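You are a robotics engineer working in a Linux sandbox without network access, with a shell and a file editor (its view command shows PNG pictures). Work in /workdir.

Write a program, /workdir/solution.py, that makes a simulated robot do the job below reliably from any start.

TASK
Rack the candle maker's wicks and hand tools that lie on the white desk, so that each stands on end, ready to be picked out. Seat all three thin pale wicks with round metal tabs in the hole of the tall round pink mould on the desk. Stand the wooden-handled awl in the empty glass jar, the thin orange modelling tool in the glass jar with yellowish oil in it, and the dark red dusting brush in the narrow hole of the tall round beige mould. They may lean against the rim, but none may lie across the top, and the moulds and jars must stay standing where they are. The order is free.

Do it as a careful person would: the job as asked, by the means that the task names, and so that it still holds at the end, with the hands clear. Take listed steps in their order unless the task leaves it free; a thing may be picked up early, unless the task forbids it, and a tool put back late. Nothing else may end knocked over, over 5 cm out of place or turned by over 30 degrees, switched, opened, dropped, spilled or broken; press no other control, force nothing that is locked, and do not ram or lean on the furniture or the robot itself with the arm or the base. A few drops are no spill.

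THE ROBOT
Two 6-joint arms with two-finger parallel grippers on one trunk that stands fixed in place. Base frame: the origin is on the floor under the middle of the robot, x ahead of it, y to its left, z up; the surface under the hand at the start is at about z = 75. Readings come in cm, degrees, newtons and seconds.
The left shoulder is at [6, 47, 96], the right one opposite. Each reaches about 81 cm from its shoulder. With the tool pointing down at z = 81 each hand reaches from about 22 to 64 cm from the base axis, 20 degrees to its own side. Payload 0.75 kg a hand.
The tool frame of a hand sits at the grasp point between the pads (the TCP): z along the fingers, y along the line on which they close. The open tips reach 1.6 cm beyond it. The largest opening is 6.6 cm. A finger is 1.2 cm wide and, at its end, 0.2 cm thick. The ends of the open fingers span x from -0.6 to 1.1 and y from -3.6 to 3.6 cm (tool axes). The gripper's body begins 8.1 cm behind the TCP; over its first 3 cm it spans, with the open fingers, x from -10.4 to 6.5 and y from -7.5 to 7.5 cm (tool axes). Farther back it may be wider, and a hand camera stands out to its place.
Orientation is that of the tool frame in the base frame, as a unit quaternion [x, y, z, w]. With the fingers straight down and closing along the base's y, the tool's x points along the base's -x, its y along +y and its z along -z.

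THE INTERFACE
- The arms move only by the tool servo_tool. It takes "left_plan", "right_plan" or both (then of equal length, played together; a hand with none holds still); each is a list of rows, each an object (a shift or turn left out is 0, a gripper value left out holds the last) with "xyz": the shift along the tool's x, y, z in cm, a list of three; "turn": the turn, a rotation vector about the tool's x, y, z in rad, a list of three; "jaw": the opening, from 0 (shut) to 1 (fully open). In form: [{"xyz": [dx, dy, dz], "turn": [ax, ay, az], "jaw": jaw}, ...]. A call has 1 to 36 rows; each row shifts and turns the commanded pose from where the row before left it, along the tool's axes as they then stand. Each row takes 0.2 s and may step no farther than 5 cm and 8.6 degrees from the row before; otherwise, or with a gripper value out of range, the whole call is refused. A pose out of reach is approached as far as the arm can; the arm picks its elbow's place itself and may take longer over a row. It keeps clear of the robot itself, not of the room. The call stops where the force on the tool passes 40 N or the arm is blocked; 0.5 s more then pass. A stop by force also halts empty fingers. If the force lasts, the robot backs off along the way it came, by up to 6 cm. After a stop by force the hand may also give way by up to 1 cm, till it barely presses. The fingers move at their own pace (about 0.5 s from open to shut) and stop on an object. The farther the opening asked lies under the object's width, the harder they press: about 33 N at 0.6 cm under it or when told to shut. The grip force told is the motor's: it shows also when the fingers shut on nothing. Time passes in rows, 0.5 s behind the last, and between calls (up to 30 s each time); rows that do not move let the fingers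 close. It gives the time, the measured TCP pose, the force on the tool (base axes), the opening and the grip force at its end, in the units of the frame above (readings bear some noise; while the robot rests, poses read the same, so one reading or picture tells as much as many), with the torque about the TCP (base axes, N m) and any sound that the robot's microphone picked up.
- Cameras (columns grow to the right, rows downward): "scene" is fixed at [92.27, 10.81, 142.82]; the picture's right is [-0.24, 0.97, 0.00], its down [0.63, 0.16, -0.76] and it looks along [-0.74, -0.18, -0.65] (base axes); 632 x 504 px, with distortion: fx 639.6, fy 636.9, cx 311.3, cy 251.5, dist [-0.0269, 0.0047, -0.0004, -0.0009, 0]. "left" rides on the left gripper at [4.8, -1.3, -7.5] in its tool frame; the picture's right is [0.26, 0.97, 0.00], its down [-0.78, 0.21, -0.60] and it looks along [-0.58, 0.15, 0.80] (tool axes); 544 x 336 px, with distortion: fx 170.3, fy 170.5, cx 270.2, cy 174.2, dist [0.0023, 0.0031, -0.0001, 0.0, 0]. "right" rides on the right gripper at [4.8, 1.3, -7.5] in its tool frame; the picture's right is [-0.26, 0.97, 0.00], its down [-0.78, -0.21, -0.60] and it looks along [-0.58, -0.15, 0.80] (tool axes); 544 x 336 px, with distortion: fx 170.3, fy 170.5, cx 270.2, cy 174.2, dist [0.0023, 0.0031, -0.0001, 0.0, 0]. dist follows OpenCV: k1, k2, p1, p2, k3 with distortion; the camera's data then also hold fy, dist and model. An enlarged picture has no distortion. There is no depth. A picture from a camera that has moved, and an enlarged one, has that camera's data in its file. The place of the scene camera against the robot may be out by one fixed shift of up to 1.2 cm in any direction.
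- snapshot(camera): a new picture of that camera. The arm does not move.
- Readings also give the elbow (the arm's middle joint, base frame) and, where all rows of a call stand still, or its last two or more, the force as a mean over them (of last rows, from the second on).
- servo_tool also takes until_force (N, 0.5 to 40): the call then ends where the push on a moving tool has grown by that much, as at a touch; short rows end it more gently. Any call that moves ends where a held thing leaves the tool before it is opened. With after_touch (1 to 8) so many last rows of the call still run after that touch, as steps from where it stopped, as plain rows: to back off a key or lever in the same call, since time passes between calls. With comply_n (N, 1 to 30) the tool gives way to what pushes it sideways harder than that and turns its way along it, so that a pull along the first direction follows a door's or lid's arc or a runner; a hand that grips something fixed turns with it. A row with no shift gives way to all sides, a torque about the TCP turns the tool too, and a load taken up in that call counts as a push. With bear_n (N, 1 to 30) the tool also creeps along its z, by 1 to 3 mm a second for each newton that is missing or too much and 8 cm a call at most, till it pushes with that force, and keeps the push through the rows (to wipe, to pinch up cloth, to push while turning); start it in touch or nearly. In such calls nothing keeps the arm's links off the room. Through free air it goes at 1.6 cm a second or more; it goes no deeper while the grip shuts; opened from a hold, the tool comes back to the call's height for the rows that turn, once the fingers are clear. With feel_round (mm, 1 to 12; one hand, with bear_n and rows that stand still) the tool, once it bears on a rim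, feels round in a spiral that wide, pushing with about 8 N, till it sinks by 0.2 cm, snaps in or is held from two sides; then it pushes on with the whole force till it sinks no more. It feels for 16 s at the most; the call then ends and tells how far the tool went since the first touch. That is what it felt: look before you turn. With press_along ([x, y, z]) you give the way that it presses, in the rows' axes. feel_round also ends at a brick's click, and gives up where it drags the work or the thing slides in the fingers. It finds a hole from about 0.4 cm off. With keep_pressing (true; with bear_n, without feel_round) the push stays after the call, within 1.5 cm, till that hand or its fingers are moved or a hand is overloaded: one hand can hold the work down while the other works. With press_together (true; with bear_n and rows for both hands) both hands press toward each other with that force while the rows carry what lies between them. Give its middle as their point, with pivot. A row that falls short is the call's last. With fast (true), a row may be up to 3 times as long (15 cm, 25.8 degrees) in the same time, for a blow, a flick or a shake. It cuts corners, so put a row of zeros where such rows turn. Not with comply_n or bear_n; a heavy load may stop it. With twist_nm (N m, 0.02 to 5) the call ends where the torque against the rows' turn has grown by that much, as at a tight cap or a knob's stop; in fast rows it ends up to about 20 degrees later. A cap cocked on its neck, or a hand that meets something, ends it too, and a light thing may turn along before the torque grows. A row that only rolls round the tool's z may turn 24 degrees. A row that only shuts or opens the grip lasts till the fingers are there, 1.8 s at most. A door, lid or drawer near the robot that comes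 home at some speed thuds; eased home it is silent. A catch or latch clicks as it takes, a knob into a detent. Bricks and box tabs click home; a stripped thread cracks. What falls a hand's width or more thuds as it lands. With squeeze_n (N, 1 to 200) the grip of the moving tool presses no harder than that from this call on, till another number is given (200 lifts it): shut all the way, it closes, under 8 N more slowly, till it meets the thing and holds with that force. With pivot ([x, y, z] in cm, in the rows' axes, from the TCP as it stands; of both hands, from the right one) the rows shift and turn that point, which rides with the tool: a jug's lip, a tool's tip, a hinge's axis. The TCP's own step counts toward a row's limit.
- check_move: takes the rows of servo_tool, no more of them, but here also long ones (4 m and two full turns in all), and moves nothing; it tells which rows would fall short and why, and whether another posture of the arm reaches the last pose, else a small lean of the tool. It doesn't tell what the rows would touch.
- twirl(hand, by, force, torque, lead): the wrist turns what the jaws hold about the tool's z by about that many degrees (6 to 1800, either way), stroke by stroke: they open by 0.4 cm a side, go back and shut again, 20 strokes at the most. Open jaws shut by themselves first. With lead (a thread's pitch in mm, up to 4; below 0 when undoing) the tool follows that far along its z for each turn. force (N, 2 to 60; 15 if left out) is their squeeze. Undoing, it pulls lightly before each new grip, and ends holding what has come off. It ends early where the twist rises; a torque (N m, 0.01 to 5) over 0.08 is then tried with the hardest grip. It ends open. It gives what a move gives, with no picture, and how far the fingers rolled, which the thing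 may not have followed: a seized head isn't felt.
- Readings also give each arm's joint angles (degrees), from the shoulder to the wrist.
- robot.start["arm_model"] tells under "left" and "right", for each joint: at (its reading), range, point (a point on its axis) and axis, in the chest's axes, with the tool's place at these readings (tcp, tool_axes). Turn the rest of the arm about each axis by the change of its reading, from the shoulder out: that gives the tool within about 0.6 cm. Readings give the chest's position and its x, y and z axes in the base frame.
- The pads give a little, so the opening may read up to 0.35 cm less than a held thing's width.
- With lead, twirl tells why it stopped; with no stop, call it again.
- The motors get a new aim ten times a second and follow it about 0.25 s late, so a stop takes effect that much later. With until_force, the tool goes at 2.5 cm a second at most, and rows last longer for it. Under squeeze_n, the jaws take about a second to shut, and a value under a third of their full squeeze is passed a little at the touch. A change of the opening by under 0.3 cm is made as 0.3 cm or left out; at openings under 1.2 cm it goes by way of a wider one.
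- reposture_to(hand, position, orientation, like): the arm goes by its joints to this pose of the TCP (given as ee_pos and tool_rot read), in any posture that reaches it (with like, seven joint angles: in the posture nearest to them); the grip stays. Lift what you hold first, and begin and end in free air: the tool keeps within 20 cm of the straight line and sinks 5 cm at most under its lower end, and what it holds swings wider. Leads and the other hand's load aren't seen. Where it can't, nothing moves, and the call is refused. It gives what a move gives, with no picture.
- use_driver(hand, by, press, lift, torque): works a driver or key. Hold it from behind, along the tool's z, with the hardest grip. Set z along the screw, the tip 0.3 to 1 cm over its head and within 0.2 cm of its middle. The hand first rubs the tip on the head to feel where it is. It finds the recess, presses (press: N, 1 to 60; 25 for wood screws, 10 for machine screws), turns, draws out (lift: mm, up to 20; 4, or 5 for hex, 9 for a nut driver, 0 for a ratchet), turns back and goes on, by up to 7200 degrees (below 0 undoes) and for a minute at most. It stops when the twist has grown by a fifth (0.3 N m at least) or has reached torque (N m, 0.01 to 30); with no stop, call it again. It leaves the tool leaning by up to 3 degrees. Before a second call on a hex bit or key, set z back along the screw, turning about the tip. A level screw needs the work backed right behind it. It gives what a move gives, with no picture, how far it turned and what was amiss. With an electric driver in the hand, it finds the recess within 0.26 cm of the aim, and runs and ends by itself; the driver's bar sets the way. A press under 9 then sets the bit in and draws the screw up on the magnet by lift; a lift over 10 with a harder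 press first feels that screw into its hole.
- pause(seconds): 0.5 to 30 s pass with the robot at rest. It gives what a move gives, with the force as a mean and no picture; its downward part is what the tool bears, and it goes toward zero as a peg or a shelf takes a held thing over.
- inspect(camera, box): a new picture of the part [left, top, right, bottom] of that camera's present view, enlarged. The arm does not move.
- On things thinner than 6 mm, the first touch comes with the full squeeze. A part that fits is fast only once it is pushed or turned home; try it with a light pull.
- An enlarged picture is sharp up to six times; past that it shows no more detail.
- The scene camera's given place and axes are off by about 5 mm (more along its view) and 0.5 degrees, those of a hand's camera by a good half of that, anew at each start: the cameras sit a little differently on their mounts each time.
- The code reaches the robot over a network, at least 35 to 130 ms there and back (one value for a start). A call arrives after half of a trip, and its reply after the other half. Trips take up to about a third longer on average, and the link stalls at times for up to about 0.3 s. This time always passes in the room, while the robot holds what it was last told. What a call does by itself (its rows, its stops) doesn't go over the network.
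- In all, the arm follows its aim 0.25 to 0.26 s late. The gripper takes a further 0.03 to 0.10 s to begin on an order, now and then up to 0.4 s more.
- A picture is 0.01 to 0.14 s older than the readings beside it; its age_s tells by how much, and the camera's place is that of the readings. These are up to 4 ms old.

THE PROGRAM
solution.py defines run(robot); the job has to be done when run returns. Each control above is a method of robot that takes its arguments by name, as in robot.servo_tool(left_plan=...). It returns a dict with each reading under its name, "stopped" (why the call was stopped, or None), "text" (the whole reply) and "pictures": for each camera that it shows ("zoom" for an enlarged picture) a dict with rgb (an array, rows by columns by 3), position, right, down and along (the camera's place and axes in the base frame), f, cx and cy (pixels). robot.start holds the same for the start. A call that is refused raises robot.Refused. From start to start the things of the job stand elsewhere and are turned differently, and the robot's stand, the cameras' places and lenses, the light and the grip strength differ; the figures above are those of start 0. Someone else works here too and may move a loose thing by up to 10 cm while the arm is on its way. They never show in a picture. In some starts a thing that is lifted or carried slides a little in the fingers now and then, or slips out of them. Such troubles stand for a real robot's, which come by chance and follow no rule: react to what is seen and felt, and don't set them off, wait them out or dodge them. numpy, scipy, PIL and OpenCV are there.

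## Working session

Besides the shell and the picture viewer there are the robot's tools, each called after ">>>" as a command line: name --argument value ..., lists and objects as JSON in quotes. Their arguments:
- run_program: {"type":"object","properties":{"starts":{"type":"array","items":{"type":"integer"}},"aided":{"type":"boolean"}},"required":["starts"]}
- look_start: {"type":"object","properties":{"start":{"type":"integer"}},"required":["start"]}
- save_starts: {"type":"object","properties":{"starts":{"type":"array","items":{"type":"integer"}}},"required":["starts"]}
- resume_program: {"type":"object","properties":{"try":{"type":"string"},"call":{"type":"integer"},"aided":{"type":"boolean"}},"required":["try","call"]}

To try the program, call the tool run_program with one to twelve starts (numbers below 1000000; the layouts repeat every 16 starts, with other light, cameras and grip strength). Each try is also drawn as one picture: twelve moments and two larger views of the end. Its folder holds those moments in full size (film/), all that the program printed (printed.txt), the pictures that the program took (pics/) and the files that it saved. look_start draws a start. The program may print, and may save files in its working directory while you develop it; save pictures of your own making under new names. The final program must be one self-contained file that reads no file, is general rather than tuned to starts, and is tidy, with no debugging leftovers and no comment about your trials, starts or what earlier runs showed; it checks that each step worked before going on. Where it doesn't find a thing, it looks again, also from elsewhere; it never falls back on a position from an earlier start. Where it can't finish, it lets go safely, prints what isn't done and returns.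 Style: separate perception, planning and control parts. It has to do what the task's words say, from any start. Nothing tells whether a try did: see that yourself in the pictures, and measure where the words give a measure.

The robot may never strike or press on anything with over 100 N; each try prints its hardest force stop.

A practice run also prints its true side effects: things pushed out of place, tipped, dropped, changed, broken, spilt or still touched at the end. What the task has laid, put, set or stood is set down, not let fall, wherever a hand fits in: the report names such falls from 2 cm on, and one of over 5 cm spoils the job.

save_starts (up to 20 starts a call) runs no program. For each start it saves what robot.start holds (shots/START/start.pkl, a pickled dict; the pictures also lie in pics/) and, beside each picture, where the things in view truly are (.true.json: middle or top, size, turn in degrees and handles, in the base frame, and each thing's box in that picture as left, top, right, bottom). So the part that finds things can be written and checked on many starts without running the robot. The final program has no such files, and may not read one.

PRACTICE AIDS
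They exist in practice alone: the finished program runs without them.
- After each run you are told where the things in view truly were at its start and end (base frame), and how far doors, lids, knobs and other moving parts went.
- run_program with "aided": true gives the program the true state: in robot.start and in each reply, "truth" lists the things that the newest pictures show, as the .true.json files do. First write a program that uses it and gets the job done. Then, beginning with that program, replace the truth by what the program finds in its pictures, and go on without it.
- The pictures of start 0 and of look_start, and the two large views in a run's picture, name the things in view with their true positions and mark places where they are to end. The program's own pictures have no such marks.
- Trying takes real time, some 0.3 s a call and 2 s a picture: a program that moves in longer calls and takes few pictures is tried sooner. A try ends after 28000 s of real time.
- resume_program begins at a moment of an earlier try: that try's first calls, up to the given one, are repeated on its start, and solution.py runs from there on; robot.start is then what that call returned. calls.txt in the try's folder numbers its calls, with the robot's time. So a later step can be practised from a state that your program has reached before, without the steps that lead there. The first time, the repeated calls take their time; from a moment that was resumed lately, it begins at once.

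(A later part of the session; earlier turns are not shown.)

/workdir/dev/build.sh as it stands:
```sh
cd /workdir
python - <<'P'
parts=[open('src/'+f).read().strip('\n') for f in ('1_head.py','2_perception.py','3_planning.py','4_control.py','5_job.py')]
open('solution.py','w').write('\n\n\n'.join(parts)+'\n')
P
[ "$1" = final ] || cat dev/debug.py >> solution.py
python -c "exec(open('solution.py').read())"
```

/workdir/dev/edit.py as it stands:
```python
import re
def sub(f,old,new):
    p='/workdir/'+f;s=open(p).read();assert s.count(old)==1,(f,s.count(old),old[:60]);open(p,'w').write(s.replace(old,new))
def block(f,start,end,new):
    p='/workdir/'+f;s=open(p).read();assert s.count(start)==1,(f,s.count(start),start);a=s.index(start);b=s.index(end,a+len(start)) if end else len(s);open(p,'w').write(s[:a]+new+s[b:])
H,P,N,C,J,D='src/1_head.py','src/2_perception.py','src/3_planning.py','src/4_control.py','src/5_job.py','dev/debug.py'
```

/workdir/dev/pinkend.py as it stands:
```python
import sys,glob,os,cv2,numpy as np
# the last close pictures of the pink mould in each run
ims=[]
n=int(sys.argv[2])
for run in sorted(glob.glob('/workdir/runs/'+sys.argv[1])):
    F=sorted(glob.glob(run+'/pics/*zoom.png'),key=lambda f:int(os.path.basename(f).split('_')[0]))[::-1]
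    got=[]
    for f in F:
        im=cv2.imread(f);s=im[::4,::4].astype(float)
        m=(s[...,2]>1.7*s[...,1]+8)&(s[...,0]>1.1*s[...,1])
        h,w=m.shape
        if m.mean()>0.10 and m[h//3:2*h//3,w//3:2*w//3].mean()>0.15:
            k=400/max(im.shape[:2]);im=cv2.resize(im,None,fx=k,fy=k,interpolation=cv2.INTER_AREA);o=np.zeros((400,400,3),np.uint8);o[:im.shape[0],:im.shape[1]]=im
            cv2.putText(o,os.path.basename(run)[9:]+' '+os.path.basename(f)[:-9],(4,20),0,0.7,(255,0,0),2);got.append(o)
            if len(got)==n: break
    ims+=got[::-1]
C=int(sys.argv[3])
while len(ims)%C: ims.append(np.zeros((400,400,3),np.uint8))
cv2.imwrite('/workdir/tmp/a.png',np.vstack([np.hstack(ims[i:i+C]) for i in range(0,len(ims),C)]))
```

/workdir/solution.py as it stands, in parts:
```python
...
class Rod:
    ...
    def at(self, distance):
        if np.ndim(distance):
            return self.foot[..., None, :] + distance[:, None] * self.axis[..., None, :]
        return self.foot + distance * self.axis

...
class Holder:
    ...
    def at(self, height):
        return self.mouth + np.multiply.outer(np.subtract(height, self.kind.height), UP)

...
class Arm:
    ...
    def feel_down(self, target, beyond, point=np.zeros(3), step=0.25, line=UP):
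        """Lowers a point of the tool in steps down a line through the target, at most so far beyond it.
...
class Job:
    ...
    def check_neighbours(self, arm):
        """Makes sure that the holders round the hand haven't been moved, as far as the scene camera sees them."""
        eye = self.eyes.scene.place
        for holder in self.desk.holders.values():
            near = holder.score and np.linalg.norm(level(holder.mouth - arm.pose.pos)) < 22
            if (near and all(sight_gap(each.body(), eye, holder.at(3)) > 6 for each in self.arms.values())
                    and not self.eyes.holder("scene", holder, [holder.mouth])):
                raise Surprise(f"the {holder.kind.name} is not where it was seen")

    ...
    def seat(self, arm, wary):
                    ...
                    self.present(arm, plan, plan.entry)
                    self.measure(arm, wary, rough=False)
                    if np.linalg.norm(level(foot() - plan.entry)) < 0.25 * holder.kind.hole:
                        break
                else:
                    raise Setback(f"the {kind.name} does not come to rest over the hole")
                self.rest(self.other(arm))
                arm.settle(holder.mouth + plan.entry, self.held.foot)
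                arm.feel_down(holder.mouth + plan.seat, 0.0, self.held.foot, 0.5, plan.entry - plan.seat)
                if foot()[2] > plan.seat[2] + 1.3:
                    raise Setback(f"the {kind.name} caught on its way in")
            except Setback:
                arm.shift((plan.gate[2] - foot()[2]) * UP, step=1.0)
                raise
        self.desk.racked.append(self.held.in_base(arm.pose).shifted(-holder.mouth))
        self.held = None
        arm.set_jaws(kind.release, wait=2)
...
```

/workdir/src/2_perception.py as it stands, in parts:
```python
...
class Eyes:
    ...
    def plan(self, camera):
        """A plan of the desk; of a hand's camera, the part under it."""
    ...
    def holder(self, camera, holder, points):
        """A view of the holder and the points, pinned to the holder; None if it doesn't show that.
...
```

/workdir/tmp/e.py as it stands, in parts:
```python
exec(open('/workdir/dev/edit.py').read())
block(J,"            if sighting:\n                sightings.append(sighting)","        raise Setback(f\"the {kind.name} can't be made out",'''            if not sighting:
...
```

```bash
cd /workdir; python - <<'E'
exec(open('/workdir/dev/edit.py').read())
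sub(J,'eye, holder.at(3)) > 6 for','eye, holder.at(3)) > 1 for')
sub(J,'''                arm.feel_down(holder.mouth + plan.seat, 0.0, self.held.foot, 0.5, plan.entry - plan.seat)''','''                arm.feel_down(holder.mouth + plan.seat, 0.0, self.held.foot, step=0.5, line=plan.entry - plan.seat)''')
E
sh dev/build.sh final; awk 'length>120' solution.py | wc -l; wc -l solution.py; python -m pyflakes solution.py 2>&1 | head; grep -n -i "print(\|open(\|truth\|debug\|trial\|start [0-9]\|pickle\|todo" solution.py; python - <<'E'
import ast,re
s=open('/workdir/solution.py').read();t=ast.parse(s)
names=set()
for n in ast.walk(t):
    if isinstance(n,(ast.FunctionDef,ast.ClassDef)): names.add(n.name)
    if isinstance(n,ast.Name) and isinstance(n.ctx,ast.Store): names.add(n.id)
    if isinstance(n,ast.Attribute) and isinstance(n.ctx,ast.Store): names.add(n.attr)
print([n for n in names if len(re.findall(r'\b'+n+r'\b',s))<2])
E
sed -n 1,300p src/2_perception.py
```

```text
0
1771 solution.py
python3.13: No module named pyflakes
1729:                print(f"Trying again: {setback}")
1762:                print(f"Trying again: {setback}")
1765:            print(f"Not done: {self.desk.missing(kind)} {kind.name} not seen standing in the {kind.holder.name}.")
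1767:            print("All wicks and tools stand in their holders.")
[]
# ======================================================================================
# Perception
# ======================================================================================

PLAN_DETAIL = 14.0          # pixels per cm in a plan of the desk
SURE_ROD, SURE_HOLDER = 0.45, 0.72          # the least scores of things that count as seen
CLEAR_ROD = 0.7             # the same for a lying rod of a kind that was thought to be racked
DESK_SPOTS = combinations(np.arange(*WORK_X, 1.5), np.arange(*WORK_Y, 1.5), (DESK_Z,)).T


def ramp(value, zero, one):
    return np.clip((value - zero) / (one - zero), 0, 1)


def blurred(layer, sigma):
    return cv2.GaussianBlur(layer, (0, 0), sigma) if sigma else layer


class View:
    """A picture, the pinhole camera that took it, and the layers that things are sought in.

    Tint is the logarithm of the white desk's colour. Where the picture shows nothing, it is black."""

    def __init__(self, rgb, place, matrix, tint):
        self.rgb, self.place, self.matrix, self.tint = rgb, place, matrix, tint
        self.blur = 0.0
        self.free = np.ones(rgb.shape[:2], np.float32)      # 0 where the picture is accounted for
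        self._layers = {}

    @classmethod
    def of(cls, picture, tint=None):
        lens = np.array([[picture["f"], 0, picture["cx"]], [0, picture["f"], picture["cy"]], [0, 0, 1]])
        axes = np.array([picture["right"], picture["down"], picture["along"]])
        view = cls(np.asarray(picture["rgb"], np.float32), np.array(picture["position"], float), lens @ axes, tint)
        if tint is None:
            colours = np.log(view.sample(view.rgb, DESK_SPOTS[None])[0] + 8)
            whiteness = colours.min(1)
            view.tint = np.median(colours[whiteness > np.sort(whiteness)[-20] - 0.4], 0)
        return view

    def but(self, **changes):
        """The same picture with another camera, blur or mask."""
        view = copy.copy(self)
        vars(view).update(changes)
        return view

    def without(self, rods):
        """The same picture with the rods masked, so that they are not taken for others."""
        free = self.free.copy()
        for rod in rods:
            side = (rod.kind.thickness / 2 + 0.15) * unit(np.cross(rod.axis, rod.foot - self.place))
            head = rod.head + 0.5 * rod.axis
            corners = np.array([rod.foot - side, rod.foot + side, head + side, head - side])
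            cv2.fillConvexPoly(free, np.int32(self.project(corners).round()), 0.0)
        return self.but(free=free)

    @property
    def size(self):
        return np.array(self.rgb.shape[1::-1])

    def project(self, points):
        rays = (points - self.place).reshape(-1, 3) @ self.matrix.T
        return (rays[:, :2] / np.maximum(rays[:, 2:], 0.5)).reshape(*points.shape[:-1], 2)

    def cast(self, pixels, z):
        """Where the rays through the pixels reach the height z."""
        rays = np.insert(np.asarray(pixels, float), 2, 1, axis=-1) @ np.linalg.inv(self.matrix).T
        return self.place + rays * (z - self.place[2]) / rays[..., 2:]

    def sample(self, layer, points):
        pixels = self.project(points).astype(np.float32).reshape(len(points), -1, 2)
        return cv2.remap(layer, pixels, None, cv2.INTER_LINEAR).reshape(points.shape[:-1] + layer.shape[2:])

    def layer(self, make, *arguments):
        """What make draws from this picture, blurred; each is worked out once."""
        sharp, soft = ((make, arguments, blur) for blur in (0.0, self.blur))
        if sharp not in self._layers:
            self._layers[sharp] = make(self.but(blur=0.0), *arguments).astype(np.float32)
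        if soft not in self._layers:
            self._layers[soft] = blurred(self._layers[sharp], self.blur)
        return self._layers[soft]

    def outline(self, lines):
        """How well edges run along the pieces of lines given by their points: 1 at best, 0 by chance."""
        across, down = np.moveaxis(unit(np.diff(self.project(lines), axis=-2)), -1, 0)
        edge = self.sample(self.layer(edges), (lines[..., 1:, :] + lines[..., :-1, :]) / 2)
        return edge[..., 0] * (down ** 2 - across ** 2) - 2 * edge[..., 1] * across * down


def tones(view):
    """Brightness, redness and yellowness against the desk, as logarithms."""
    red, green, blue = np.moveaxis(np.log(blurred(view.rgb, 0.7) + 8) - view.tint, -1, 0)
    bright = np.maximum(red, green)
    return np.dstack([bright - np.percentile(bright[::4, ::4], 92), red - green, green - blue])


def edges(view):
    """Edges as vectors up to 1 long, at twice the angle of their normal, so that their sign drops out."""
    weighted = view.layer(tones) * np.float32([1.0, 1.0, 1.5])
    dx, dy = (cv2.Sobel(weighted, -1, *order, scale=1 / 8) for order in ((1, 0), (0, 1)))
    xx, yy, xy = (blurred(product.sum(2), 0.8) for product in (dx * dx, dy * dy, dx * dy))
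    return np.dstack([xx - yy, 2 * xy]) / (np.sqrt(xx + yy) * (np.sqrt(xx + yy) + 0.015) + 1e-9)[..., None]


def shown(view):
    """0 on the black robot and where there is no picture."""
    bright, red, _ = np.moveaxis(view.layer(tones), -1, 0)
    return ramp(bright + 2 * np.maximum(red - 0.15, 0), -1.1, -0.8)


def burnt(view):
    """Where the picture is so bright that its red is at the end of its range."""
    return blurred(view.rgb[..., 0], 0.7) > 248


def redness(view, colour):
    """A thing that is burnt out may be redder than it shows, and so nearer to the colour."""
    red = view.layer(tones)[..., 1]
    return np.where(burnt(view), np.clip(colour[0], red, 1.8 * red), red)


def likeness(view, colour):
    """1 where the picture has the colour. A pale one differs so little from the desk that it is given
    a gentle slope, on which only the contrast to the surroundings counts."""
    bright, red, yellow = np.moveaxis(view.layer(tones), -1, 0)
    strength = np.dot(colour, colour)
    if strength < 0.05:
        return 4 * np.exp(-5 * np.sqrt((red - colour[0]) ** 2 + (yellow - colour[1]) ** 2
                                       + (0.2 * np.minimum(bright + 0.4, 0)) ** 2))
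    red = redness(view, colour)
    along = (red * colour[0] + yellow * colour[1]) / strength
    aside = np.abs(red * colour[1] - yellow * colour[0]) / strength
    return ramp(along, 0.5, 0.75) * ramp(along, 1.55, 1.3) * ramp(aside, 0.3, 0.15)


def greyness(view, colour):
    """0 on a holder of that red colour, in light or shade, and 1 on a grey or pale thing before it."""
    return ramp(redness(view, colour) / colour[0], 0.7, 0.15)


def plan_view(tiles, low, high):
    """Joins pictures from one place into the view of a camera there that looks straight down at the
    part of the desk between the corners low and high."""
    place = tiles[0].place
    f = PLAN_DETAIL * (place[2] - DESK_Z)
    row, column = PLAN_DETAIL * (place[:2] - low)
    matrix = np.array([[f, 0, column], [0, f, row], [0, 0, 1]]) @ np.array([EY, EX, -UP])
    size = tuple(int(n) for n in PLAN_DETAIL * np.subtract(high, low)[::-1])
    total = 0
    for tile in tiles:
        across, down = (np.clip(np.minimum(np.arange(n), np.arange(n)[::-1]) - 3, 0, 40) for n in tile.size)
        weight = np.outer(down, across).astype(np.float32)
        total = total + cv2.warpPerspective(np.dstack([tile.rgb * weight[..., None], weight]),
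                                            matrix @ np.linalg.inv(tile.matrix), size)
    return View(total[..., :3] / np.maximum(total[..., 3:], 1e-3), place, matrix, tiles[0].tint)


def arc(middle, first, second, radius, degrees):
    """Points round a batch of middles, from the direction first toward second."""
    angle = np.asarray(degrees)[:, None] * DEG
    return middle[:, None] + radius * (np.cos(angle) * first[:, None] + np.sin(angle) * second[:, None])


def rod_scores(view, rods, sunk=0.0):
    """How well each of a batch of rods shows in the view, but for a length that is sunk in a holder.

    Its body must stand out by its colour and stop at its ends, and the rest must show its outline."""
    kind = rods.kind
    side = np.cross(rods.axis, unit(rods.foot - view.place))
    side, sine = unit(side), max(np.linalg.norm(side, axis=-1).mean(), 0.4)

    def beside(distances, offsets):
        return rods.at(distances)[:, None] + np.asarray(offsets)[..., None] * side[:, None, None]

    start, end = max(kind.body[0], sunk), kind.body[1]
    near_ends = np.r_[start + 0.2, start + 0.5, end - 0.5, end - 0.2]
    past_ends = np.r_[start, start, end, end] + np.r_[-0.2, -0.6, 0.6, 0.2] / sine ** 2     # seen end-on, they bulge
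    distances = np.r_[near_ends, past_ends, np.linspace(start + 1, end - 1, 11)]
    radius = kind.radius(np.clip(distances, start, end))
    strip = beside(distances, [-radius - 0.2, radius + 0.2, 0 * radius, -radius / 2, radius / 2])
    colour = view.sample(view.layer(likeness, kind.colour), strip)
    free = view.sample(view.free, strip[:, 2])
    contrast = free * np.tanh(1.5 * np.maximum(colour[:, 2:].mean(1) - colour[:, :2].max(1), 0))
    if kind.tab:
        # An edge may pass through the pale colour, but only a stem differs from both sides alike.
        left, right, inside = np.moveaxis(view.sample(view.layer(tones), strip[:, :3]) * [0.15, 1, 1], 1, 0)
        contrast *= ramp(np.sum(unit(inside - left) * unit(inside - right), -1), -0.2, 0.3)
        across = view.sample(view.layer(tones), beside(np.zeros(1), kind.tab * np.c_[[-0.65, 0.65, -1.6, 1.6]]))
        rest = view.outline(arc(rods.foot, side, np.cross(side, rods.axis), kind.tab, np.arange(0, 361, 30)))
        rest = rest.mean(1) + 0.5 * np.tanh(4 * np.linalg.norm(across[:, :2] - across[:, 2:], axis=-1).min((1, 2)))
    else:
        bare = np.linspace(*((end, kind.length - 0.3) if end < kind.length else (0.5, start)), 8)
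        rest = view.outline(beside(bare, np.outer([-1, 1], kind.radius(bare)))).mean((1, 2))
    covered = 1 - free * view.sample(view.layer(shown), strip[:, 2])
    body = np.maximum(contrast, 0.3 * covered)[:, 8:].mean(1)
    ends = (contrast[:, :4] * free[:, 4:8] - contrast[:, 4:8]).mean(1)
    return body * (0.85 if sunk else 0.7 + 0.3 * rest) + 0.25 * ends


def tab_scores(view, rods):
    """How well each of a batch of upright rods shows its tab, as a grey disc before its red holder."""
    kind = rods.kind
    side = unit(np.cross(rods.axis, rods.foot - view.place))

    def grey(share):
        ring = arc(rods.foot, side, np.cross(side, rods.axis), share * kind.tab, np.arange(0, 360, 15))
        return view.sample(view.layer(greyness, kind.holder.colour), ring).mean(1)

    return grey(0.4) * grey(0.8) * (1 - grey(1.25))


def holder_scores(view, holders):
    """How well each of a batch of holders shows in the view, by its outline and its mouth or content."""
    kind, mouth = holders.kind, holders.mouth
    left = unit(np.cross(holders.axis, mouth - view.place))
    far = np.cross(left, holders.axis)
    all_round = np.arange(0, 361, 20)

    def ring(radius, degrees=all_round, middle=mouth):
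        return arc(middle, far, left, radius, degrees)

    drops = np.linspace(0.5, 0.8 * kind.height, 6)[:, None] * holders.axis[..., None, None, :]
    flanks = view.outline(ring(kind.radius, (-95, 95))[:, :, None] - drops).mean((1, 2))
    if kind.glass:
        rim = np.mean([view.outline(ring(1.015 * radius)) for radius in (kind.hole, kind.radius)], (0, 2))
        inside = np.hstack([ring(1.5, all_round[1::3], mouth - drop * holders.axis) for drop in (4.2, 5.5)])
        oily = np.median(view.sample(view.layer(tones), inside)[..., 2], 1) > 0.08
        return rim + 0.3 * flanks - 0.4 * (oily != (kind is OIL_JAR))
    hole = 0
    for width in (0.15, 0.35, 0.6):
        inner, outer = (view.sample(view.layer(tones), ring(kind.hole + by, all_round[1:]))[..., 0]
                        for by in (-width, width))
        hole += np.tanh((outer - inner) / 0.3).mean(1) / 3
    face = ring(0.75 * kind.radius, all_round[1:])
    face = np.minimum(view.sample(view.layer(likeness, kind.colour), face), 1).mean(1)
    return face * (0.9 * hole + 0.2 * flanks)


def best_fit(view, scores, vary, reach, step, rounds=3):
    """The thing that shows best among vary(offsets), on a grid of offsets and then on finer ones.

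    Where the picture leaves it open, small offsets are preferred."""
    reach, step, best = np.array(reach, float), np.array(step, float), np.zeros(len(reach))
    pull = 0.02 / reach ** 2
    for _ in range(rounds):
        grid = best + combinations(*(np.arange(-n, n + 1) for n in np.round(reach / step))).T * step
        parts = np.array_split(grid, len(grid) // 2000 + 1)
        values = np.concatenate([scores(view, vary(*part.T[..., None])) for part in parts])
        index = np.argmax(values - grid ** 2 @ pull)
        best, reach, step = grid[index], step, step / 3
    return replace(vary(*best[:, None]), score=values[index])


def fit_lying(view, rod, reach, swing=9 * DEG):
    """The lying rod as the view shows it, within reach (along and across) of where it is thought to be."""
    along = unit(level(rod.axis))
    across = np.cross(UP, along)
    fine = 1.0 if rod.kind.tab else 2.0

    def vary(ahead, aside, angle):
        return lying_rod(rod.kind, rod.middle + ahead * along + aside * across, along + angle * across)

    return best_fit(view, rod_scores, vary, (*reach, swing), (0.45, 0.12 * fine, 1.5 * DEG * fine))


def fit_holder(view, holder, reach):
    return best_fit(view, holder_scores, lambda x, y: holder.shifted(x * EX + y * EY), (reach, reach), (0.15, 0.15))


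def peaks(layer, spacing, most):
    """Rows and columns of the highest local maxima."""
    tops = np.argwhere((layer > 0) & (layer >= cv2.dilate(layer, np.ones((spacing, spacing), np.uint8))))
    return tops[np.argsort(-layer[tuple(tops.T)])[:most]]


def on_desk(points):
    return np.all((points[..., :2] > (WORK_X[0], WORK_Y[0])) & (points[..., :2] < (WORK_X[1], WORK_Y[1])), -1)


def seek_holders(plan, kind, known):
    """Likely places of a holder of that shape in a plan of the desk: the known ones, and where
    edges form a ring as wide as its mouth."""
    scale = (plan.place[2] - DESK_Z) / (plan.place[2] - DESK_Z - kind.height) * PLAN_DETAIL
    radius = scale * ((kind.hole + kind.radius) / 2 if kind.glass else kind.hole)
    down, across = np.indices((2 * int(radius) + 17,) * 2) - (int(radius) + 8)
    distance = np.hypot(across, down) + 1e-6
    ring = np.exp(-((distance - radius) / 3) ** 2) / distance ** 2
    edge = plan.layer(edges)
    votes = (cv2.filter2D(edge[..., 0], -1, ring * (across ** 2 - down ** 2))
             + cv2.filter2D(edge[..., 1], -1, ring * 2 * across * down))
    mouths = plan.cast(peaks(votes, 15, 80)[:, ::-1], DESK_Z + kind.height)
    mouths = mouths[on_desk(mouths)]
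    if len(mouths):
        mouths = mouths[np.argsort(-holder_scores(plan.but(blur=1.5), Holder(kind, mouths)))[:8]]
    return [fit_holder(plan, Holder(kind, mouth), 0.6) for mouth in [*known, *mouths]]


def find_holders(plan, desk):
    """The holders in a plan of the desk. One that is still where it was is taken on less evidence."""
    found = {}
```

```bash
cd /workdir; sh dev/build.sh final; tail -4 solution.py; md5sum solution.py; ls runs | grep -c "start8[0-9][0-9]"
```

```text
def run(robot):
    Job(robot).run()
b3f1a711fa3c850dfff4b580baecea38  solution.py
0
```

>>> run_program --starts '[800,801,802,803,804,805,806,807,808,809,810,811]'

```text
start 800: the program ran to its end; ended at 488 s after 572 calls; force stops 0; side effects: none; picture: runs/072_start800/film.png
truly, at the start (base frame, cm): tabbed wick middle [27.0, 20.0, 75.3], turned -90.0 degrees; tall pink tulip mould middle [41.8, 21.4, 78.0], turned -148.0 degrees; tabbed wick middle [37.0, 12.0, 75.4], turned -90.0 degrees; tabbed wick middle [27.0, 28.0, 75.3], turned -90.0 degrees; wooden awl middle [24.3, 5.0, 75.7], turned -96.0 degrees; empty candle jar middle [50.3, -5.6, 78.4], turned -169.0 degrees; orange modelling tool middle [34.2, -11.8, 75.5], turned -89.0 degrees; empty candle jar middle [49.4, 7.4, 78.4], turned -178.0 degrees; dusting brush middle [24.8, -21.8, 75.6], turned -86.0 degrees; tall rosebud mould middle [46.7, -23.8, 78.0], turned 87.0 degrees
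truly, at the end (base frame, cm): tabbed wick middle [42.7, 23.0, 82.0], turned 33.0 degrees; tall pink tulip mould middle [41.8, 21.4, 78.0], turned -148.0 degrees; tabbed wick middle [42.2, 21.0, 82.0], turned -102.0 degrees; tabbed wick middle [41.1, 21.8, 82.0], turned 125.0 degrees; wooden awl middle [51.5, -4.7, 81.2], turned -155.0 degrees; empty candle jar middle [50.3, -5.6, 78.4], turned -169.0 degrees; orange modelling tool middle [49.3, 10.1, 82.5], turned -91.0 degrees; empty candle jar middle [49.4, 7.4, 78.4], turned -178.0 degrees; dusting brush middle [44.4, -20.7, 84.8], turned 125.0 degrees; tall rosebud mould middle [46.7, -23.8, 78.0], turned 87.0 degrees; small weighing cup middle [16.5, 67.5, 77.3], turned -90.0 degrees
truly, parts that move: fan button slides from 0 (shut) to 2 (open) mm: -0 at the start, -0 to -0 on the way, -0 at the end; fan rotor turns from 0 (shut) to 360 (open) degrees: 0 at the start, 0 to 0 on the way, 0 at the end; wick case lid turns from 0 (shut) to 125 (open) degrees: -0 at the start, -0 to -0 on the way, -0 at the end; dial turns from 0 (shut) to 355 (open) degrees: 0 at the start, 0 to 0 on the way, 0 at the end
All wicks and tools stand in their holders.

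start 801: the program ran to its end; ended at 461 s after 583 calls; force stops 0; side effects: none; picture: runs/072_start801/film.png
truly, at the start (base frame, cm): tabbed wick middle [27.0, 20.0, 75.3], turned -90.0 degrees; tall pink tulip mould middle [41.9, 21.0, 78.0], turned 91.0 degrees; tabbed wick middle [37.0, 12.0, 75.4], turned -90.0 degrees; tabbed wick middle [27.0, 28.0, 75.3], turned -90.0 degrees; wooden awl middle [31.7, 2.8, 75.7], turned -167.0 degrees; empty candle jar middle [47.0, 4.4, 78.4], turned 73.0 degrees; orange modelling tool middle [28.0, -10.8, 75.5], turned -57.0 degrees; empty candle jar middle [54.5, 15.9, 78.4], turned -12.0 degrees; dusting brush middle [29.8, -34.3, 75.6], turned -67.0 degrees; tall rosebud mould middle [40.1, -15.8, 78.0], turned -93.0 degrees; warming plate cord middle [59.9, -24.0, 75.7]; warming plate middle [68.8, 26.3, 80.4], turned -88.0 degrees
truly, at the end (base frame, cm): tabbed wick middle [43.5, 22.0, 81.7], turned 104.0 degrees; tall pink tulip mould middle [41.9, 21.0, 78.0], turned 91.0 degrees; tabbed wick middle [42.7, 20.5, 82.0], turned 69.0 degrees; tabbed wick middle [40.9, 21.0, 82.0], turned -38.0 degrees; wooden awl middle [46.7, 5.9, 81.2], turned -85.0 degrees; empty candle jar middle [47.0, 4.4, 78.4], turned 73.0 degrees; orange modelling tool middle [56.6, 17.7, 82.4], turned -140.0 degrees; empty candle jar middle [54.5, 15.9, 78.4], turned -12.0 degrees; dusting brush middle [39.7, -11.9, 84.8], turned 93.0 degrees; tall rosebud mould middle [40.1, -15.8, 78.0], turned -93.0 degrees
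truly, parts that move: fan rotor turns from 0 (shut) to 360 (open) degrees: 0 at the start, 0 to 0 on the way, 0 at the end; fan button slides from 0 (shut) to 2 (open) mm: -0 at the start, -0 to -0 on the way, -0 at the end; dial turns from 0 (shut) to 355 (open) degrees: 0 at the start, 0 to 0 on the way, 0 at the end
All wicks and tools stand in their holders.

start 802: the program ran to its end; ended at 457 s after 585 calls; force stops 0; side effects: none; picture: runs/072_start802/film.png
truly, at the start (base frame, cm): tabbed wick middle [27.0, 20.0, 75.3], turned -90.0 degrees; tall pink tulip mould middle [52.3, 21.1, 78.0], turned 78.0 degrees; tabbed wick middle [37.0, 12.0, 75.4], turned -90.0 degrees; tabbed wick middle [27.0, 28.0, 75.3], turned -90.0 degrees; wooden awl middle [32.1, 3.8, 75.7], turned 134.0 degrees; empty candle jar middle [44.0, -1.0, 78.4], turned -90.0 degrees; orange modelling tool middle [44.2, -7.6, 75.5], turned -6.0 degrees; empty candle jar middle [54.2, 8.1, 78.4], turned -179.0 degrees; dusting brush middle [36.0, -34.2, 75.6], turned -111.0 degrees; tall rosebud mould middle [44.9, -20.0, 78.0], turned 107.0 degrees; warming plate cord middle [59.9, -24.0, 75.7]; warming plate middle [68.8, 26.3, 80.4], turned -88.0 degrees
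truly, at the end (base frame, cm): tabbed wick middle [52.6, 20.5, 82.0], turned 142.0 degrees; tall pink tulip mould middle [52.3, 21.1, 78.0], turned 78.0 degrees; tabbed wick middle [52.4, 21.7, 82.0], turned -133.0 degrees; tabbed wick middle [51.2, 21.1, 82.0], turned 138.0 degrees; wooden awl middle [44.7, -2.3, 81.2], turned 116.0 degrees; empty candle jar middle [44.0, -1.0, 78.4], turned -90.0 degrees; orange modelling tool middle [55.4, 5.7, 82.5], turned 119.0 degrees; empty candle jar middle [54.2, 8.1, 78.4], turned -179.0 degrees; dusting brush middle [48.4, -21.7, 84.8], turned -25.0 degrees; tall rosebud mould middle [44.9, -20.0, 78.0], turned 107.0 degrees; warming plate cord middle [59.9, -24.0, 75.7]
truly, parts that move: fan button slides from 0 (shut) to 2 (open) mm: -0 at the start, -0 to -0 on the way, -0 at the end; fan rotor turns from 0 (shut) to 360 (open) degrees: 0 at the start, 0 to 0 on the way, 0 at the end; wick case lid turns from 0 (shut) to 125 (open) degrees: -0 at the start, -0 to -0 on the way, -0 at the end; dial turns from 0 (shut) to 355 (open) degrees: 0 at the start, 0 to 0 on the way, 0 at the end
All wicks and tools stand in their holders.

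start 803: the program ran to its end; ended at 488 s after 607 calls; force stops 0; side effects: none; picture: runs/072_start803/film.png
truly, at the start (base frame, cm): tabbed wick middle [32.0, 20.0, 75.3], turned -90.0 degrees; tall pink tulip mould middle [49.6, 23.8, 78.0], turned 20.0 degrees; tabbed wick middle [42.0, 12.0, 75.4], turned -90.0 degrees; tabbed wick middle [32.0, 28.0, 75.3], turned -90.0 degrees; wooden awl middle [34.4, 4.5, 75.7], turned -176.0 degrees; empty candle jar middle [49.0, -1.0, 78.4], turned -90.0 degrees; orange modelling tool middle [36.4, -10.3, 75.5], turned -91.0 degrees; empty candle jar middle [57.8, 3.8, 78.4], turned -157.0 degrees; dusting brush middle [43.0, -32.0, 75.6], turned -145.0 degrees; tall rosebud mould middle [44.9, -12.8, 78.0], turned 7.0 degrees
truly, at the end (base frame, cm): tabbed wick middle [50.3, 23.8, 82.0], turned 17.0 degrees; tall pink tulip mould middle [49.6, 23.8, 78.0], turned 20.0 degrees; tabbed wick middle [49.3, 25.0, 82.0], turned 122.0 degrees; tabbed wick middle [49.0, 23.5, 82.0], turned 46.0 degrees; wooden awl middle [49.0, 0.5, 81.2], turned -90.0 degrees; empty candle jar middle [49.0, -1.0, 78.4], turned -90.0 degrees; orange modelling tool middle [59.7, 5.8, 82.4], turned -130.0 degrees; empty candle jar middle [57.8, 3.8, 78.4], turned -157.0 degrees; dusting brush middle [42.9, -9.4, 84.8], turned 121.0 degrees; tall rosebud mould middle [44.9, -12.8, 78.0], turned 7.0 degrees; small weighing cup middle [21.5, 67.5, 77.3], turned -90.0 degrees
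truly, parts that move: fan button slides from 0 (shut) to 2 (open) mm: -0 at the start, -0 to -0 on the way, -0 at the end; fan rotor turns from 0 (shut) to 360 (open) degrees: 0 at the start, 0 to 0 on the way, 0 at the end; dial turns from 0 (shut) to 355 (open) degrees: 0 at the start, 0 to 0 on the way, 0 at the end
All wicks and tools stand in their holders.

start 804: the program ran to its end; ended at 483 s after 600 calls; force stops 0; side effects: none; picture: runs/072_start804/film.png
truly, at the start (base frame, cm): tabbed wick middle [27.0, 20.0, 75.3], turned -90.0 degrees; tall pink tulip mould middle [46.2, 22.1, 78.0], turned -108.0 degrees; tabbed wick middle [37.0, 12.0, 75.4], turned -90.0 degrees; tabbed wick middle [27.0, 28.0, 75.3], turned -90.0 degrees; wooden awl middle [34.8, -1.1, 75.7], turned -46.0 degrees; empty candle jar middle [52.9, 1.8, 78.4], turned -91.0 degrees; orange modelling tool middle [24.3, -22.5, 75.5], turned -98.0 degrees; empty candle jar middle [48.0, 11.1, 78.4], turned 66.0 degrees; dusting brush middle [32.0, -42.9, 75.6], turned -76.0 degrees; tall rosebud mould middle [43.1, -12.7, 78.0], turned -71.0 degrees; warming plate middle [68.8, 26.3, 80.4], turned -88.0 degrees; fan button middle [70.4, 4.1, 77.9], slid to -0.0 (shut 0.0, open 0.2)
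truly, at the end (base frame, cm): tabbed wick middle [46.8, 21.8, 82.0], turned 163.0 degrees; tall pink tulip mould middle [46.2, 22.1, 78.0], turned -108.0 degrees; tabbed wick middle [46.3, 23.9, 82.0], turned -123.0 degrees; tabbed wick middle [45.5, 22.0, 82.0], turned 142.0 degrees; wooden awl middle [52.9, 3.3, 81.2], turned -92.0 degrees; empty candle jar middle [52.9, 1.8, 78.4], turned -91.0 degrees; orange modelling tool middle [45.7, 12.6, 82.4], turned -36.0 degrees; empty candle jar middle [48.0, 11.1, 78.4], turned 66.0 degrees; dusting brush middle [42.6, -8.8, 84.8], turned 97.0 degrees; tall rosebud mould middle [43.1, -12.7, 78.0], turned -71.0 degrees; small weighing cup middle [16.5, 67.5, 77.3], turned -90.0 degrees
truly, parts that move: fan button slides from 0 (shut) to 2 (open) mm: -0 at the start, -0 to -0 on the way, -0 at the end; fan rotor turns from 0 (shut) to 360 (open) degrees: 0 at the start, 0 to 0 on the way, 0 at the end; dial turns from 0 (shut) to 355 (open) degrees: 0 at the start, 0 to 0 on the way, 0 at the end; red warming plate switch turns from -10 (shut) to 10 (open) degrees: -10 at the start, -10 to -10 on the way, -10 at the end
All wicks and tools stand in their holders.

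start 805: the program ran to its end; ended at 554 s after 694 calls; force stops 0; side effects: none; picture: runs/072_start805/film.png
truly, at the start (base frame, cm): tabbed wick middle [27.0, 30.0, 75.3], turned -90.0 degrees; tall pink tulip mould middle [53.3, 32.2, 78.0], turned 34.0 degrees; tabbed wick middle [37.0, 22.0, 75.4], turned -90.0 degrees; tabbed wick middle [27.0, 38.0, 75.3], turned -90.0 degrees; wooden awl middle [31.3, 14.0, 75.7], turned 172.0 degrees; empty candle jar middle [48.2, 6.4, 78.4], turned 43.0 degrees; orange modelling tool middle [31.2, 3.7, 75.5], turned -162.0 degrees; empty candle jar middle [49.4, 20.5, 78.4], turned 178.0 degrees; dusting brush middle [32.3, -28.5, 75.6], turned -91.0 degrees; tall rosebud mould middle [51.0, -5.7, 78.0], turned 12.0 degrees; warming plate middle [68.8, 36.3, 80.4], turned -88.0 degrees
truly, at the end (base frame, cm): tabbed wick middle [52.6, 32.1, 82.0], turned 30.0 degrees; tall pink tulip mould middle [53.3, 32.2, 78.0], turned 34.0 degrees; tabbed wick middle [53.9, 31.8, 82.0], turned 156.0 degrees; tabbed wick middle [53.6, 33.2, 82.0], turned 38.0 degrees; wooden awl middle [48.4, 4.9, 81.2], turned 92.0 degrees; empty candle jar middle [48.2, 6.4, 78.4], turned 43.0 degrees; orange modelling tool middle [50.6, 18.1, 82.4], turned -58.0 degrees; empty candle jar middle [49.4, 20.5, 78.4], turned 178.0 degrees; dusting brush middle [54.3, -7.8, 84.8], turned -34.0 degrees; tall rosebud mould middle [51.0, -5.7, 78.0], turned 12.0 degrees; warming plate middle [68.8, 36.3, 80.4], turned -88.0 degrees
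truly, parts that move: fan button slides from 0 (shut) to 2 (open) mm: -0 at the start, -0 to -0 on the way, -0 at the end; fan rotor turns from 0 (shut) to 360 (open) degrees: 0 at the start, 0 to 0 on the way, 0 at the end; dial turns from 0 (shut) to 355 (open) degrees: 0 at the start, 0 to 0 on the way, 0 at the end; hot plate knob turns from 0 (shut) to 240 (open) degrees: 0 at the start, 0 to 0 on the way, 0 at the end; top drawer unit drawer slides from 0 (shut) to 535 (open) mm: 0 at the start, 0 to 0 on the way, 0 at the end; wick case lid turns from 0 (shut) to 125 (open) degrees: -0 at the start, -0 to -0 on the way, -0 at the end; red warming plate switch turns from -10 (shut) to 10 (open) degrees: -10 at the start, -10 to -10 on the way, -10 at the end
Trying again: the brush does not come to rest over the hole
All wicks and tools stand in their holders.

start 806: the program ran to its end; ended at 474 s after 601 calls; force stops 0; side effects: none; picture: runs/072_start806/film.png
truly, at the start (base frame, cm): tabbed wick middle [27.0, 25.0, 75.3], turned -90.0 degrees; tall pink tulip mould middle [52.5, 28.8, 78.0], turned -105.0 degrees; tabbed wick middle [37.0, 17.0, 75.4], turned -90.0 degrees; tabbed wick middle [27.0, 33.0, 75.3], turned -90.0 degrees; wooden awl middle [28.9, 4.5, 75.7], turned 0.0 degrees; empty candle jar middle [52.3, 2.5, 78.4], turned -44.0 degrees; orange modelling tool middle [37.5, -9.2, 75.5], turned -81.0 degrees; empty candle jar middle [53.3, 14.4, 78.4], turned -76.0 degrees; dusting brush middle [35.2, -34.0, 75.6], turned -129.0 degrees; tall rosebud mould middle [46.3, -10.0, 78.0], turned 129.0 degrees; warming plate cord middle [59.9, -19.0, 75.7]
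truly, at the end (base frame, cm): tabbed wick middle [52.2, 29.9, 82.0], turned -99.0 degrees; tall pink tulip mould middle [52.5, 28.8, 78.0], turned -105.0 degrees; tabbed wick middle [53.2, 28.8, 82.0], turned -34.0 degrees; tabbed wick middle [52.0, 28.5, 82.0], turned 126.0 degrees; wooden awl middle [51.5, 1.2, 81.2], turned 56.0 degrees; empty candle jar middle [52.3, 2.5, 78.4], turned -44.0 degrees; orange modelling tool middle [56.0, 14.5, 82.4], turned -174.0 degrees; empty candle jar middle [53.3, 14.4, 78.4], turned -76.0 degrees; dusting brush middle [45.6, -6.2, 84.9], turned 98.0 degrees; tall rosebud mould middle [46.3, -10.0, 78.0], turned 129.0 degrees
truly, parts that move: fan button slides from 0 (shut) to 2 (open) mm: -0 at the start, -0 to -0 on the way, -0 at the end; fan rotor turns from 0 (shut) to 360 (open) degrees: 0 at the start, 0 to 0 on the way, 0 at the end; dial turns from 0 (shut) to 355 (open) degrees: 0 at the start, 0 to 0 on the way, 0 at the end
Trying again: the wick is not where it was seen
All wicks and tools stand in their holders.

start 807: the program ran to its end; ended at 502 s after 594 calls; force stops 0; side effects: none; picture: runs/072_start807/film.png
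truly, at the start (base frame, cm): tabbed wick middle [27.0, 25.0, 75.3], turned -90.0 degrees; tall pink tulip mould middle [42.8, 28.1, 78.0], turned -115.0 degrees; tabbed wick middle [37.0, 17.0, 75.4], turned -90.0 degrees; tabbed wick middle [27.0, 33.0, 75.3], turned -90.0 degrees; wooden awl middle [24.6, -6.9, 75.7], turned -93.0 degrees; empty candle jar middle [44.0, 4.0, 78.4], turned -90.0 degrees; orange modelling tool middle [36.3, -10.9, 75.5], turned -85.0 degrees; empty candle jar middle [51.2, 13.6, 78.4], turned -160.0 degrees; dusting brush middle [41.4, -32.5, 75.6], turned -86.0 degrees; tall rosebud mould middle [47.6, -9.2, 78.0], turned -177.0 degrees
truly, at the end (base frame, cm): tabbed wick middle [42.2, 28.1, 82.0], turned 90.0 degrees; tall pink tulip mould middle [42.8, 28.1, 78.0], turned -115.0 degrees; tabbed wick middle [43.4, 27.5, 82.0], turned 116.0 degrees; tabbed wick middle [43.5, 28.8, 82.0], turned 94.0 degrees; wooden awl middle [44.0, 5.5, 81.2], turned -90.0 degrees; empty candle jar middle [44.0, 4.0, 78.4], turned -90.0 degrees; orange modelling tool middle [53.9, 13.3, 82.4], turned 177.0 degrees; empty candle jar middle [51.2, 13.6, 78.4], turned -160.0 degrees; dusting brush middle [43.9, -10.5, 84.8], turned -164.0 degrees; tall rosebud mould middle [47.6, -9.2, 78.0], turned -177.0 degrees
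truly, parts that move: fan button slides from 0 (shut) to 2 (open) mm: -0 at the start, -0 to -0 on the way, -0 at the end; fan rotor turns from 0 (shut) to 360 (open) degrees: 0 at the start, 0 to 0 on the way, 0 at the end; dial turns from 0 (shut) to 355 (open) degrees: 0 at the start, 0 to 0 on the way, 0 at the end
All wicks and tools stand in their holders.

start 808: the program ran to its end; ended at 523 s after 626 calls; force stops 0; side effects: none; picture: runs/072_start808/film.png
truly, at the start (base frame, cm): tabbed wick middle [27.0, 25.0, 75.3], turned -90.0 degrees; tall pink tulip mould middle [47.5, 27.8, 78.0], turned -65.0 degrees; tabbed wick middle [37.0, 17.0, 75.4], turned -90.0 degrees; tabbed wick middle [27.0, 33.0, 75.3], turned -90.0 degrees; wooden awl middle [29.5, 6.6, 75.7], turned 162.0 degrees; empty candle jar middle [44.0, 4.0, 78.4], turned -90.0 degrees; orange modelling tool middle [32.1, -8.1, 75.5], turned -104.0 degrees; empty candle jar middle [52.3, 17.2, 78.4], turned 82.0 degrees; dusting brush middle [26.4, -9.3, 75.6], turned 98.0 degrees; tall rosebud mould middle [48.2, -12.0, 78.0], turned -117.0 degrees; warming plate cord middle [59.9, -19.0, 75.7]
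truly, at the end (base frame, cm): tabbed wick middle [47.9, 28.8, 82.0], turned 7.0 degrees; tall pink tulip mould middle [47.5, 27.8, 78.0], turned -65.0 degrees; tabbed wick middle [48.2, 27.4, 82.0], turned 107.0 degrees; tabbed wick middle [47.0, 27.6, 82.0], turned 54.0 degrees; wooden awl middle [44.7, 5.3, 81.2], turned -116.0 degrees; empty candle jar middle [44.0, 4.0, 78.4], turned -90.0 degrees; orange modelling tool middle [54.7, 18.5, 82.4], turned -151.0 degrees; empty candle jar middle [52.3, 17.2, 78.4], turned 82.0 degrees; dusting brush middle [47.9, -8.1, 84.8], turned 94.0 degrees; tall rosebud mould middle [48.2, -12.0, 78.0], turned -117.0 degrees
truly, parts that move: fan button slides from 0 (shut) to 2 (open) mm: -0 at the start, -0 to -0 on the way, -0 at the end; fan rotor turns from 0 (shut) to 360 (open) degrees: 0 at the start, 0 to 0 on the way, 0 at the end; dial turns from 0 (shut) to 355 (open) degrees: 0 at the start, 0 to 0 on the way, 0 at the end
Trying again: the pink mould is not where it was seen
All wicks and tools stand in their holders.

start 809: the program ran to its end; ended at 464 s after 589 calls; force stops 0; side effects: none; picture: runs/072_start809/film.png
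truly, at the start (base frame, cm): tabbed wick middle [27.0, 20.0, 75.3], turned -90.0 degrees; tall pink tulip mould middle [40.6, 23.8, 78.0], turned -111.0 degrees; tabbed wick middle [37.0, 12.0, 75.4], turned -90.0 degrees; tabbed wick middle [27.0, 28.0, 75.3], turned -90.0 degrees; wooden awl middle [28.8, 5.8, 75.7], turned -171.0 degrees; empty candle jar middle [44.0, -1.0, 78.4], turned -90.0 degrees; orange modelling tool middle [30.4, -8.0, 75.5], turned -173.0 degrees; empty candle jar middle [51.5, 12.1, 78.4], turned 102.0 degrees; dusting brush middle [35.3, -36.3, 75.6], turned -32.0 degrees; tall rosebud mould middle [50.1, -19.4, 78.0], turned 167.0 degrees; warming plate cord middle [59.9, -24.0, 75.7]; fan button middle [70.4, 4.1, 77.9], slid to -0.0 (shut 0.0, open 0.2)
truly, at the end (base frame, cm): tabbed wick middle [40.6, 24.8, 82.0], turned 140.0 degrees; tall pink tulip mould middle [40.6, 23.8, 78.0], turned -111.0 degrees; tabbed wick middle [41.0, 23.3, 82.0], turned 153.0 degrees; tabbed wick middle [39.6, 23.6, 82.0], turned 101.0 degrees; wooden awl middle [43.0, -2.1, 81.2], turned 58.0 degrees; empty candle jar middle [44.0, -1.0, 78.4], turned -90.0 degrees; orange modelling tool middle [54.2, 12.1, 82.4], turned 0.0 degrees; empty candle jar middle [51.5, 12.1, 78.4], turned 102.0 degrees; dusting brush middle [53.1, -22.0, 84.9], turned -37.0 degrees; tall rosebud mould middle [50.1, -19.4, 78.0], turned 167.0 degrees
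truly, parts that move: fan button slides from 0 (shut) to 2 (open) mm: -0 at the start, -0 to -0 on the way, -0 at the end; fan rotor turns from 0 (shut) to 360 (open) degrees: 0 at the start, 0 to 0 on the way, 0 at the end; dial turns from 0 (shut) to 355 (open) degrees: 0 at the start, 0 to 0 on the way, 0 at the end; wick case lid turns from 0 (shut) to 125 (open) degrees: -0 at the start, -0 to -0 on the way, -0 at the end
All wicks and tools stand in their holders.

start 810: the program ran to its end; ended at 502 s after 590 calls; force stops 0; side effects: none; picture: runs/072_start810/film.png
truly, at the start (base frame, cm): tabbed wick middle [27.0, 20.0, 75.3], turned -90.0 degrees; tall pink tulip mould middle [54.2, 23.5, 78.0], turned 104.0 degrees; tabbed wick middle [37.0, 12.0, 75.4], turned -90.0 degrees; tabbed wick middle [27.0, 28.0, 75.3], turned -90.0 degrees; wooden awl middle [26.1, -8.1, 75.7], turned -96.0 degrees; empty candle jar middle [44.0, -1.0, 78.4], turned -90.0 degrees; orange modelling tool middle [35.0, -0.3, 75.5], turned 77.0 degrees; empty candle jar middle [51.5, 13.7, 78.4], turned -111.0 degrees; dusting brush middle [40.3, -37.2, 75.6], turned -8.0 degrees; tall rosebud mould middle [52.1, -11.3, 78.0], turned -21.0 degrees
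truly, at the end (base frame, cm): tabbed wick middle [55.0, 23.6, 82.0], turned 101.0 degrees; tall pink tulip mould middle [54.2, 23.5, 78.0], turned 104.0 degrees; tabbed wick middle [53.9, 24.6, 82.0], turned 35.0 degrees; tabbed wick middle [53.7, 23.2, 82.0], turned 55.0 degrees; wooden awl middle [44.6, 0.3, 81.2], turned -116.0 degrees; empty candle jar middle [44.0, -1.0, 78.4], turned -90.0 degrees; orange modelling tool middle [54.2, 14.3, 82.5], turned 6.0 degrees; empty candle jar middle [51.5, 13.7, 78.4], turned -111.0 degrees; dusting brush middle [51.9, -7.4, 84.8], turned 94.0 degrees; tall rosebud mould middle [52.1, -11.3, 78.0], turned -21.0 degrees; small weighing cup middle [16.5, 67.5, 77.3], turned -90.0 degrees; warming plate cord middle [59.9, -24.0, 75.7]
truly, parts that move: fan button slides from 0 (shut) to 2 (open) mm: -0 at the start, -0 to -0 on the way, -0 at the end; fan rotor turns from 0 (shut) to 360 (open) degrees: 0 at the start, 0 to 0 on the way, 0 at the end; sprung tweezer leaf turns from 0 (shut) to 6 (open) degrees: -0 at the start, -0 to -0 on the way, -0 at the end; dial turns from 0 (shut) to 355 (open) degrees: 0 at the start, 0 to 0 on the way, 0 at the end
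All wicks and tools stand in their holders.

start 811: the program ran to its end; ended at 458 s after 598 calls; force stops 0; side effects: none; picture: runs/072_start811/film.png
truly, at the start (base frame, cm): tabbed wick middle [32.0, 25.0, 75.3], turned -90.0 degrees; tall pink tulip mould middle [54.6, 25.6, 78.0], turned 164.0 degrees; tabbed wick middle [42.0, 17.0, 75.4], turned -90.0 degrees; tabbed wick middle [32.0, 33.0, 75.3], turned -90.0 degrees; wooden awl middle [30.2, -4.2, 75.7], turned -105.0 degrees; empty candle jar middle [47.3, -6.6, 78.4], turned -13.0 degrees; orange modelling tool middle [49.6, 4.0, 75.5], turned 6.0 degrees; empty candle jar middle [50.0, 13.0, 78.4], turned -90.0 degrees; dusting brush middle [39.9, -18.9, 75.6], turned 9.0 degrees; tall rosebud mould middle [55.2, -18.8, 78.0], turned -132.0 degrees; warming plate cord middle [64.9, -19.0, 75.7]
truly, at the end (base frame, cm): tabbed wick middle [54.9, 25.0, 82.0], turned 69.0 degrees; tall pink tulip mould middle [54.6, 25.6, 78.0], turned 164.0 degrees; tabbed wick middle [52.9, 25.0, 82.0], turned -116.0 degrees; tabbed wick middle [54.6, 26.2, 82.0], turned 96.0 degrees; wooden awl middle [46.2, -7.7, 81.2], turned 57.0 degrees; empty candle jar middle [47.3, -6.6, 78.4], turned -13.0 degrees; orange modelling tool middle [52.1, 11.3, 82.4], turned 142.0 degrees; empty candle jar middle [50.0, 13.0, 78.4], turned -90.0 degrees; dusting brush middle [56.8, -22.5, 84.8], turned -67.0 degrees; tall rosebud mould middle [55.2, -18.8, 78.0], turned -132.0 degrees
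truly, parts that move: fan button slides from 0 (shut) to 2 (open) mm: -0 at the start, -0 to -0 on the way, -0 at the end; fan rotor turns from 0 (shut) to 360 (open) degrees: 0 at the start, 0 to 0 on the way, 0 at the end; dial turns from 0 (shut) to 355 (open) degrees: 0 at the start, 0 to 0 on the way, 0 at the end; wick case lid turns from 0 (shut) to 125 (open) degrees: -0 at the start, -0 to -0 on the way, -0 at the end
All wicks and tools stand in their holders.
```

```bash
cd /workdir && md5sum solution.py && wc -l solution.py && python dev/pinkend.py '072_*' 1 4 && ls runs | tail -14
```

```text
b3f1a711fa3c850dfff4b580baecea38  solution.py
1771 solution.py
071_start753
071_start754
072_start800
072_start801
072_start802
072_start803
072_start804
072_start805
072_start806
072_start807
072_start808
072_start809
072_start810
072_start811
```

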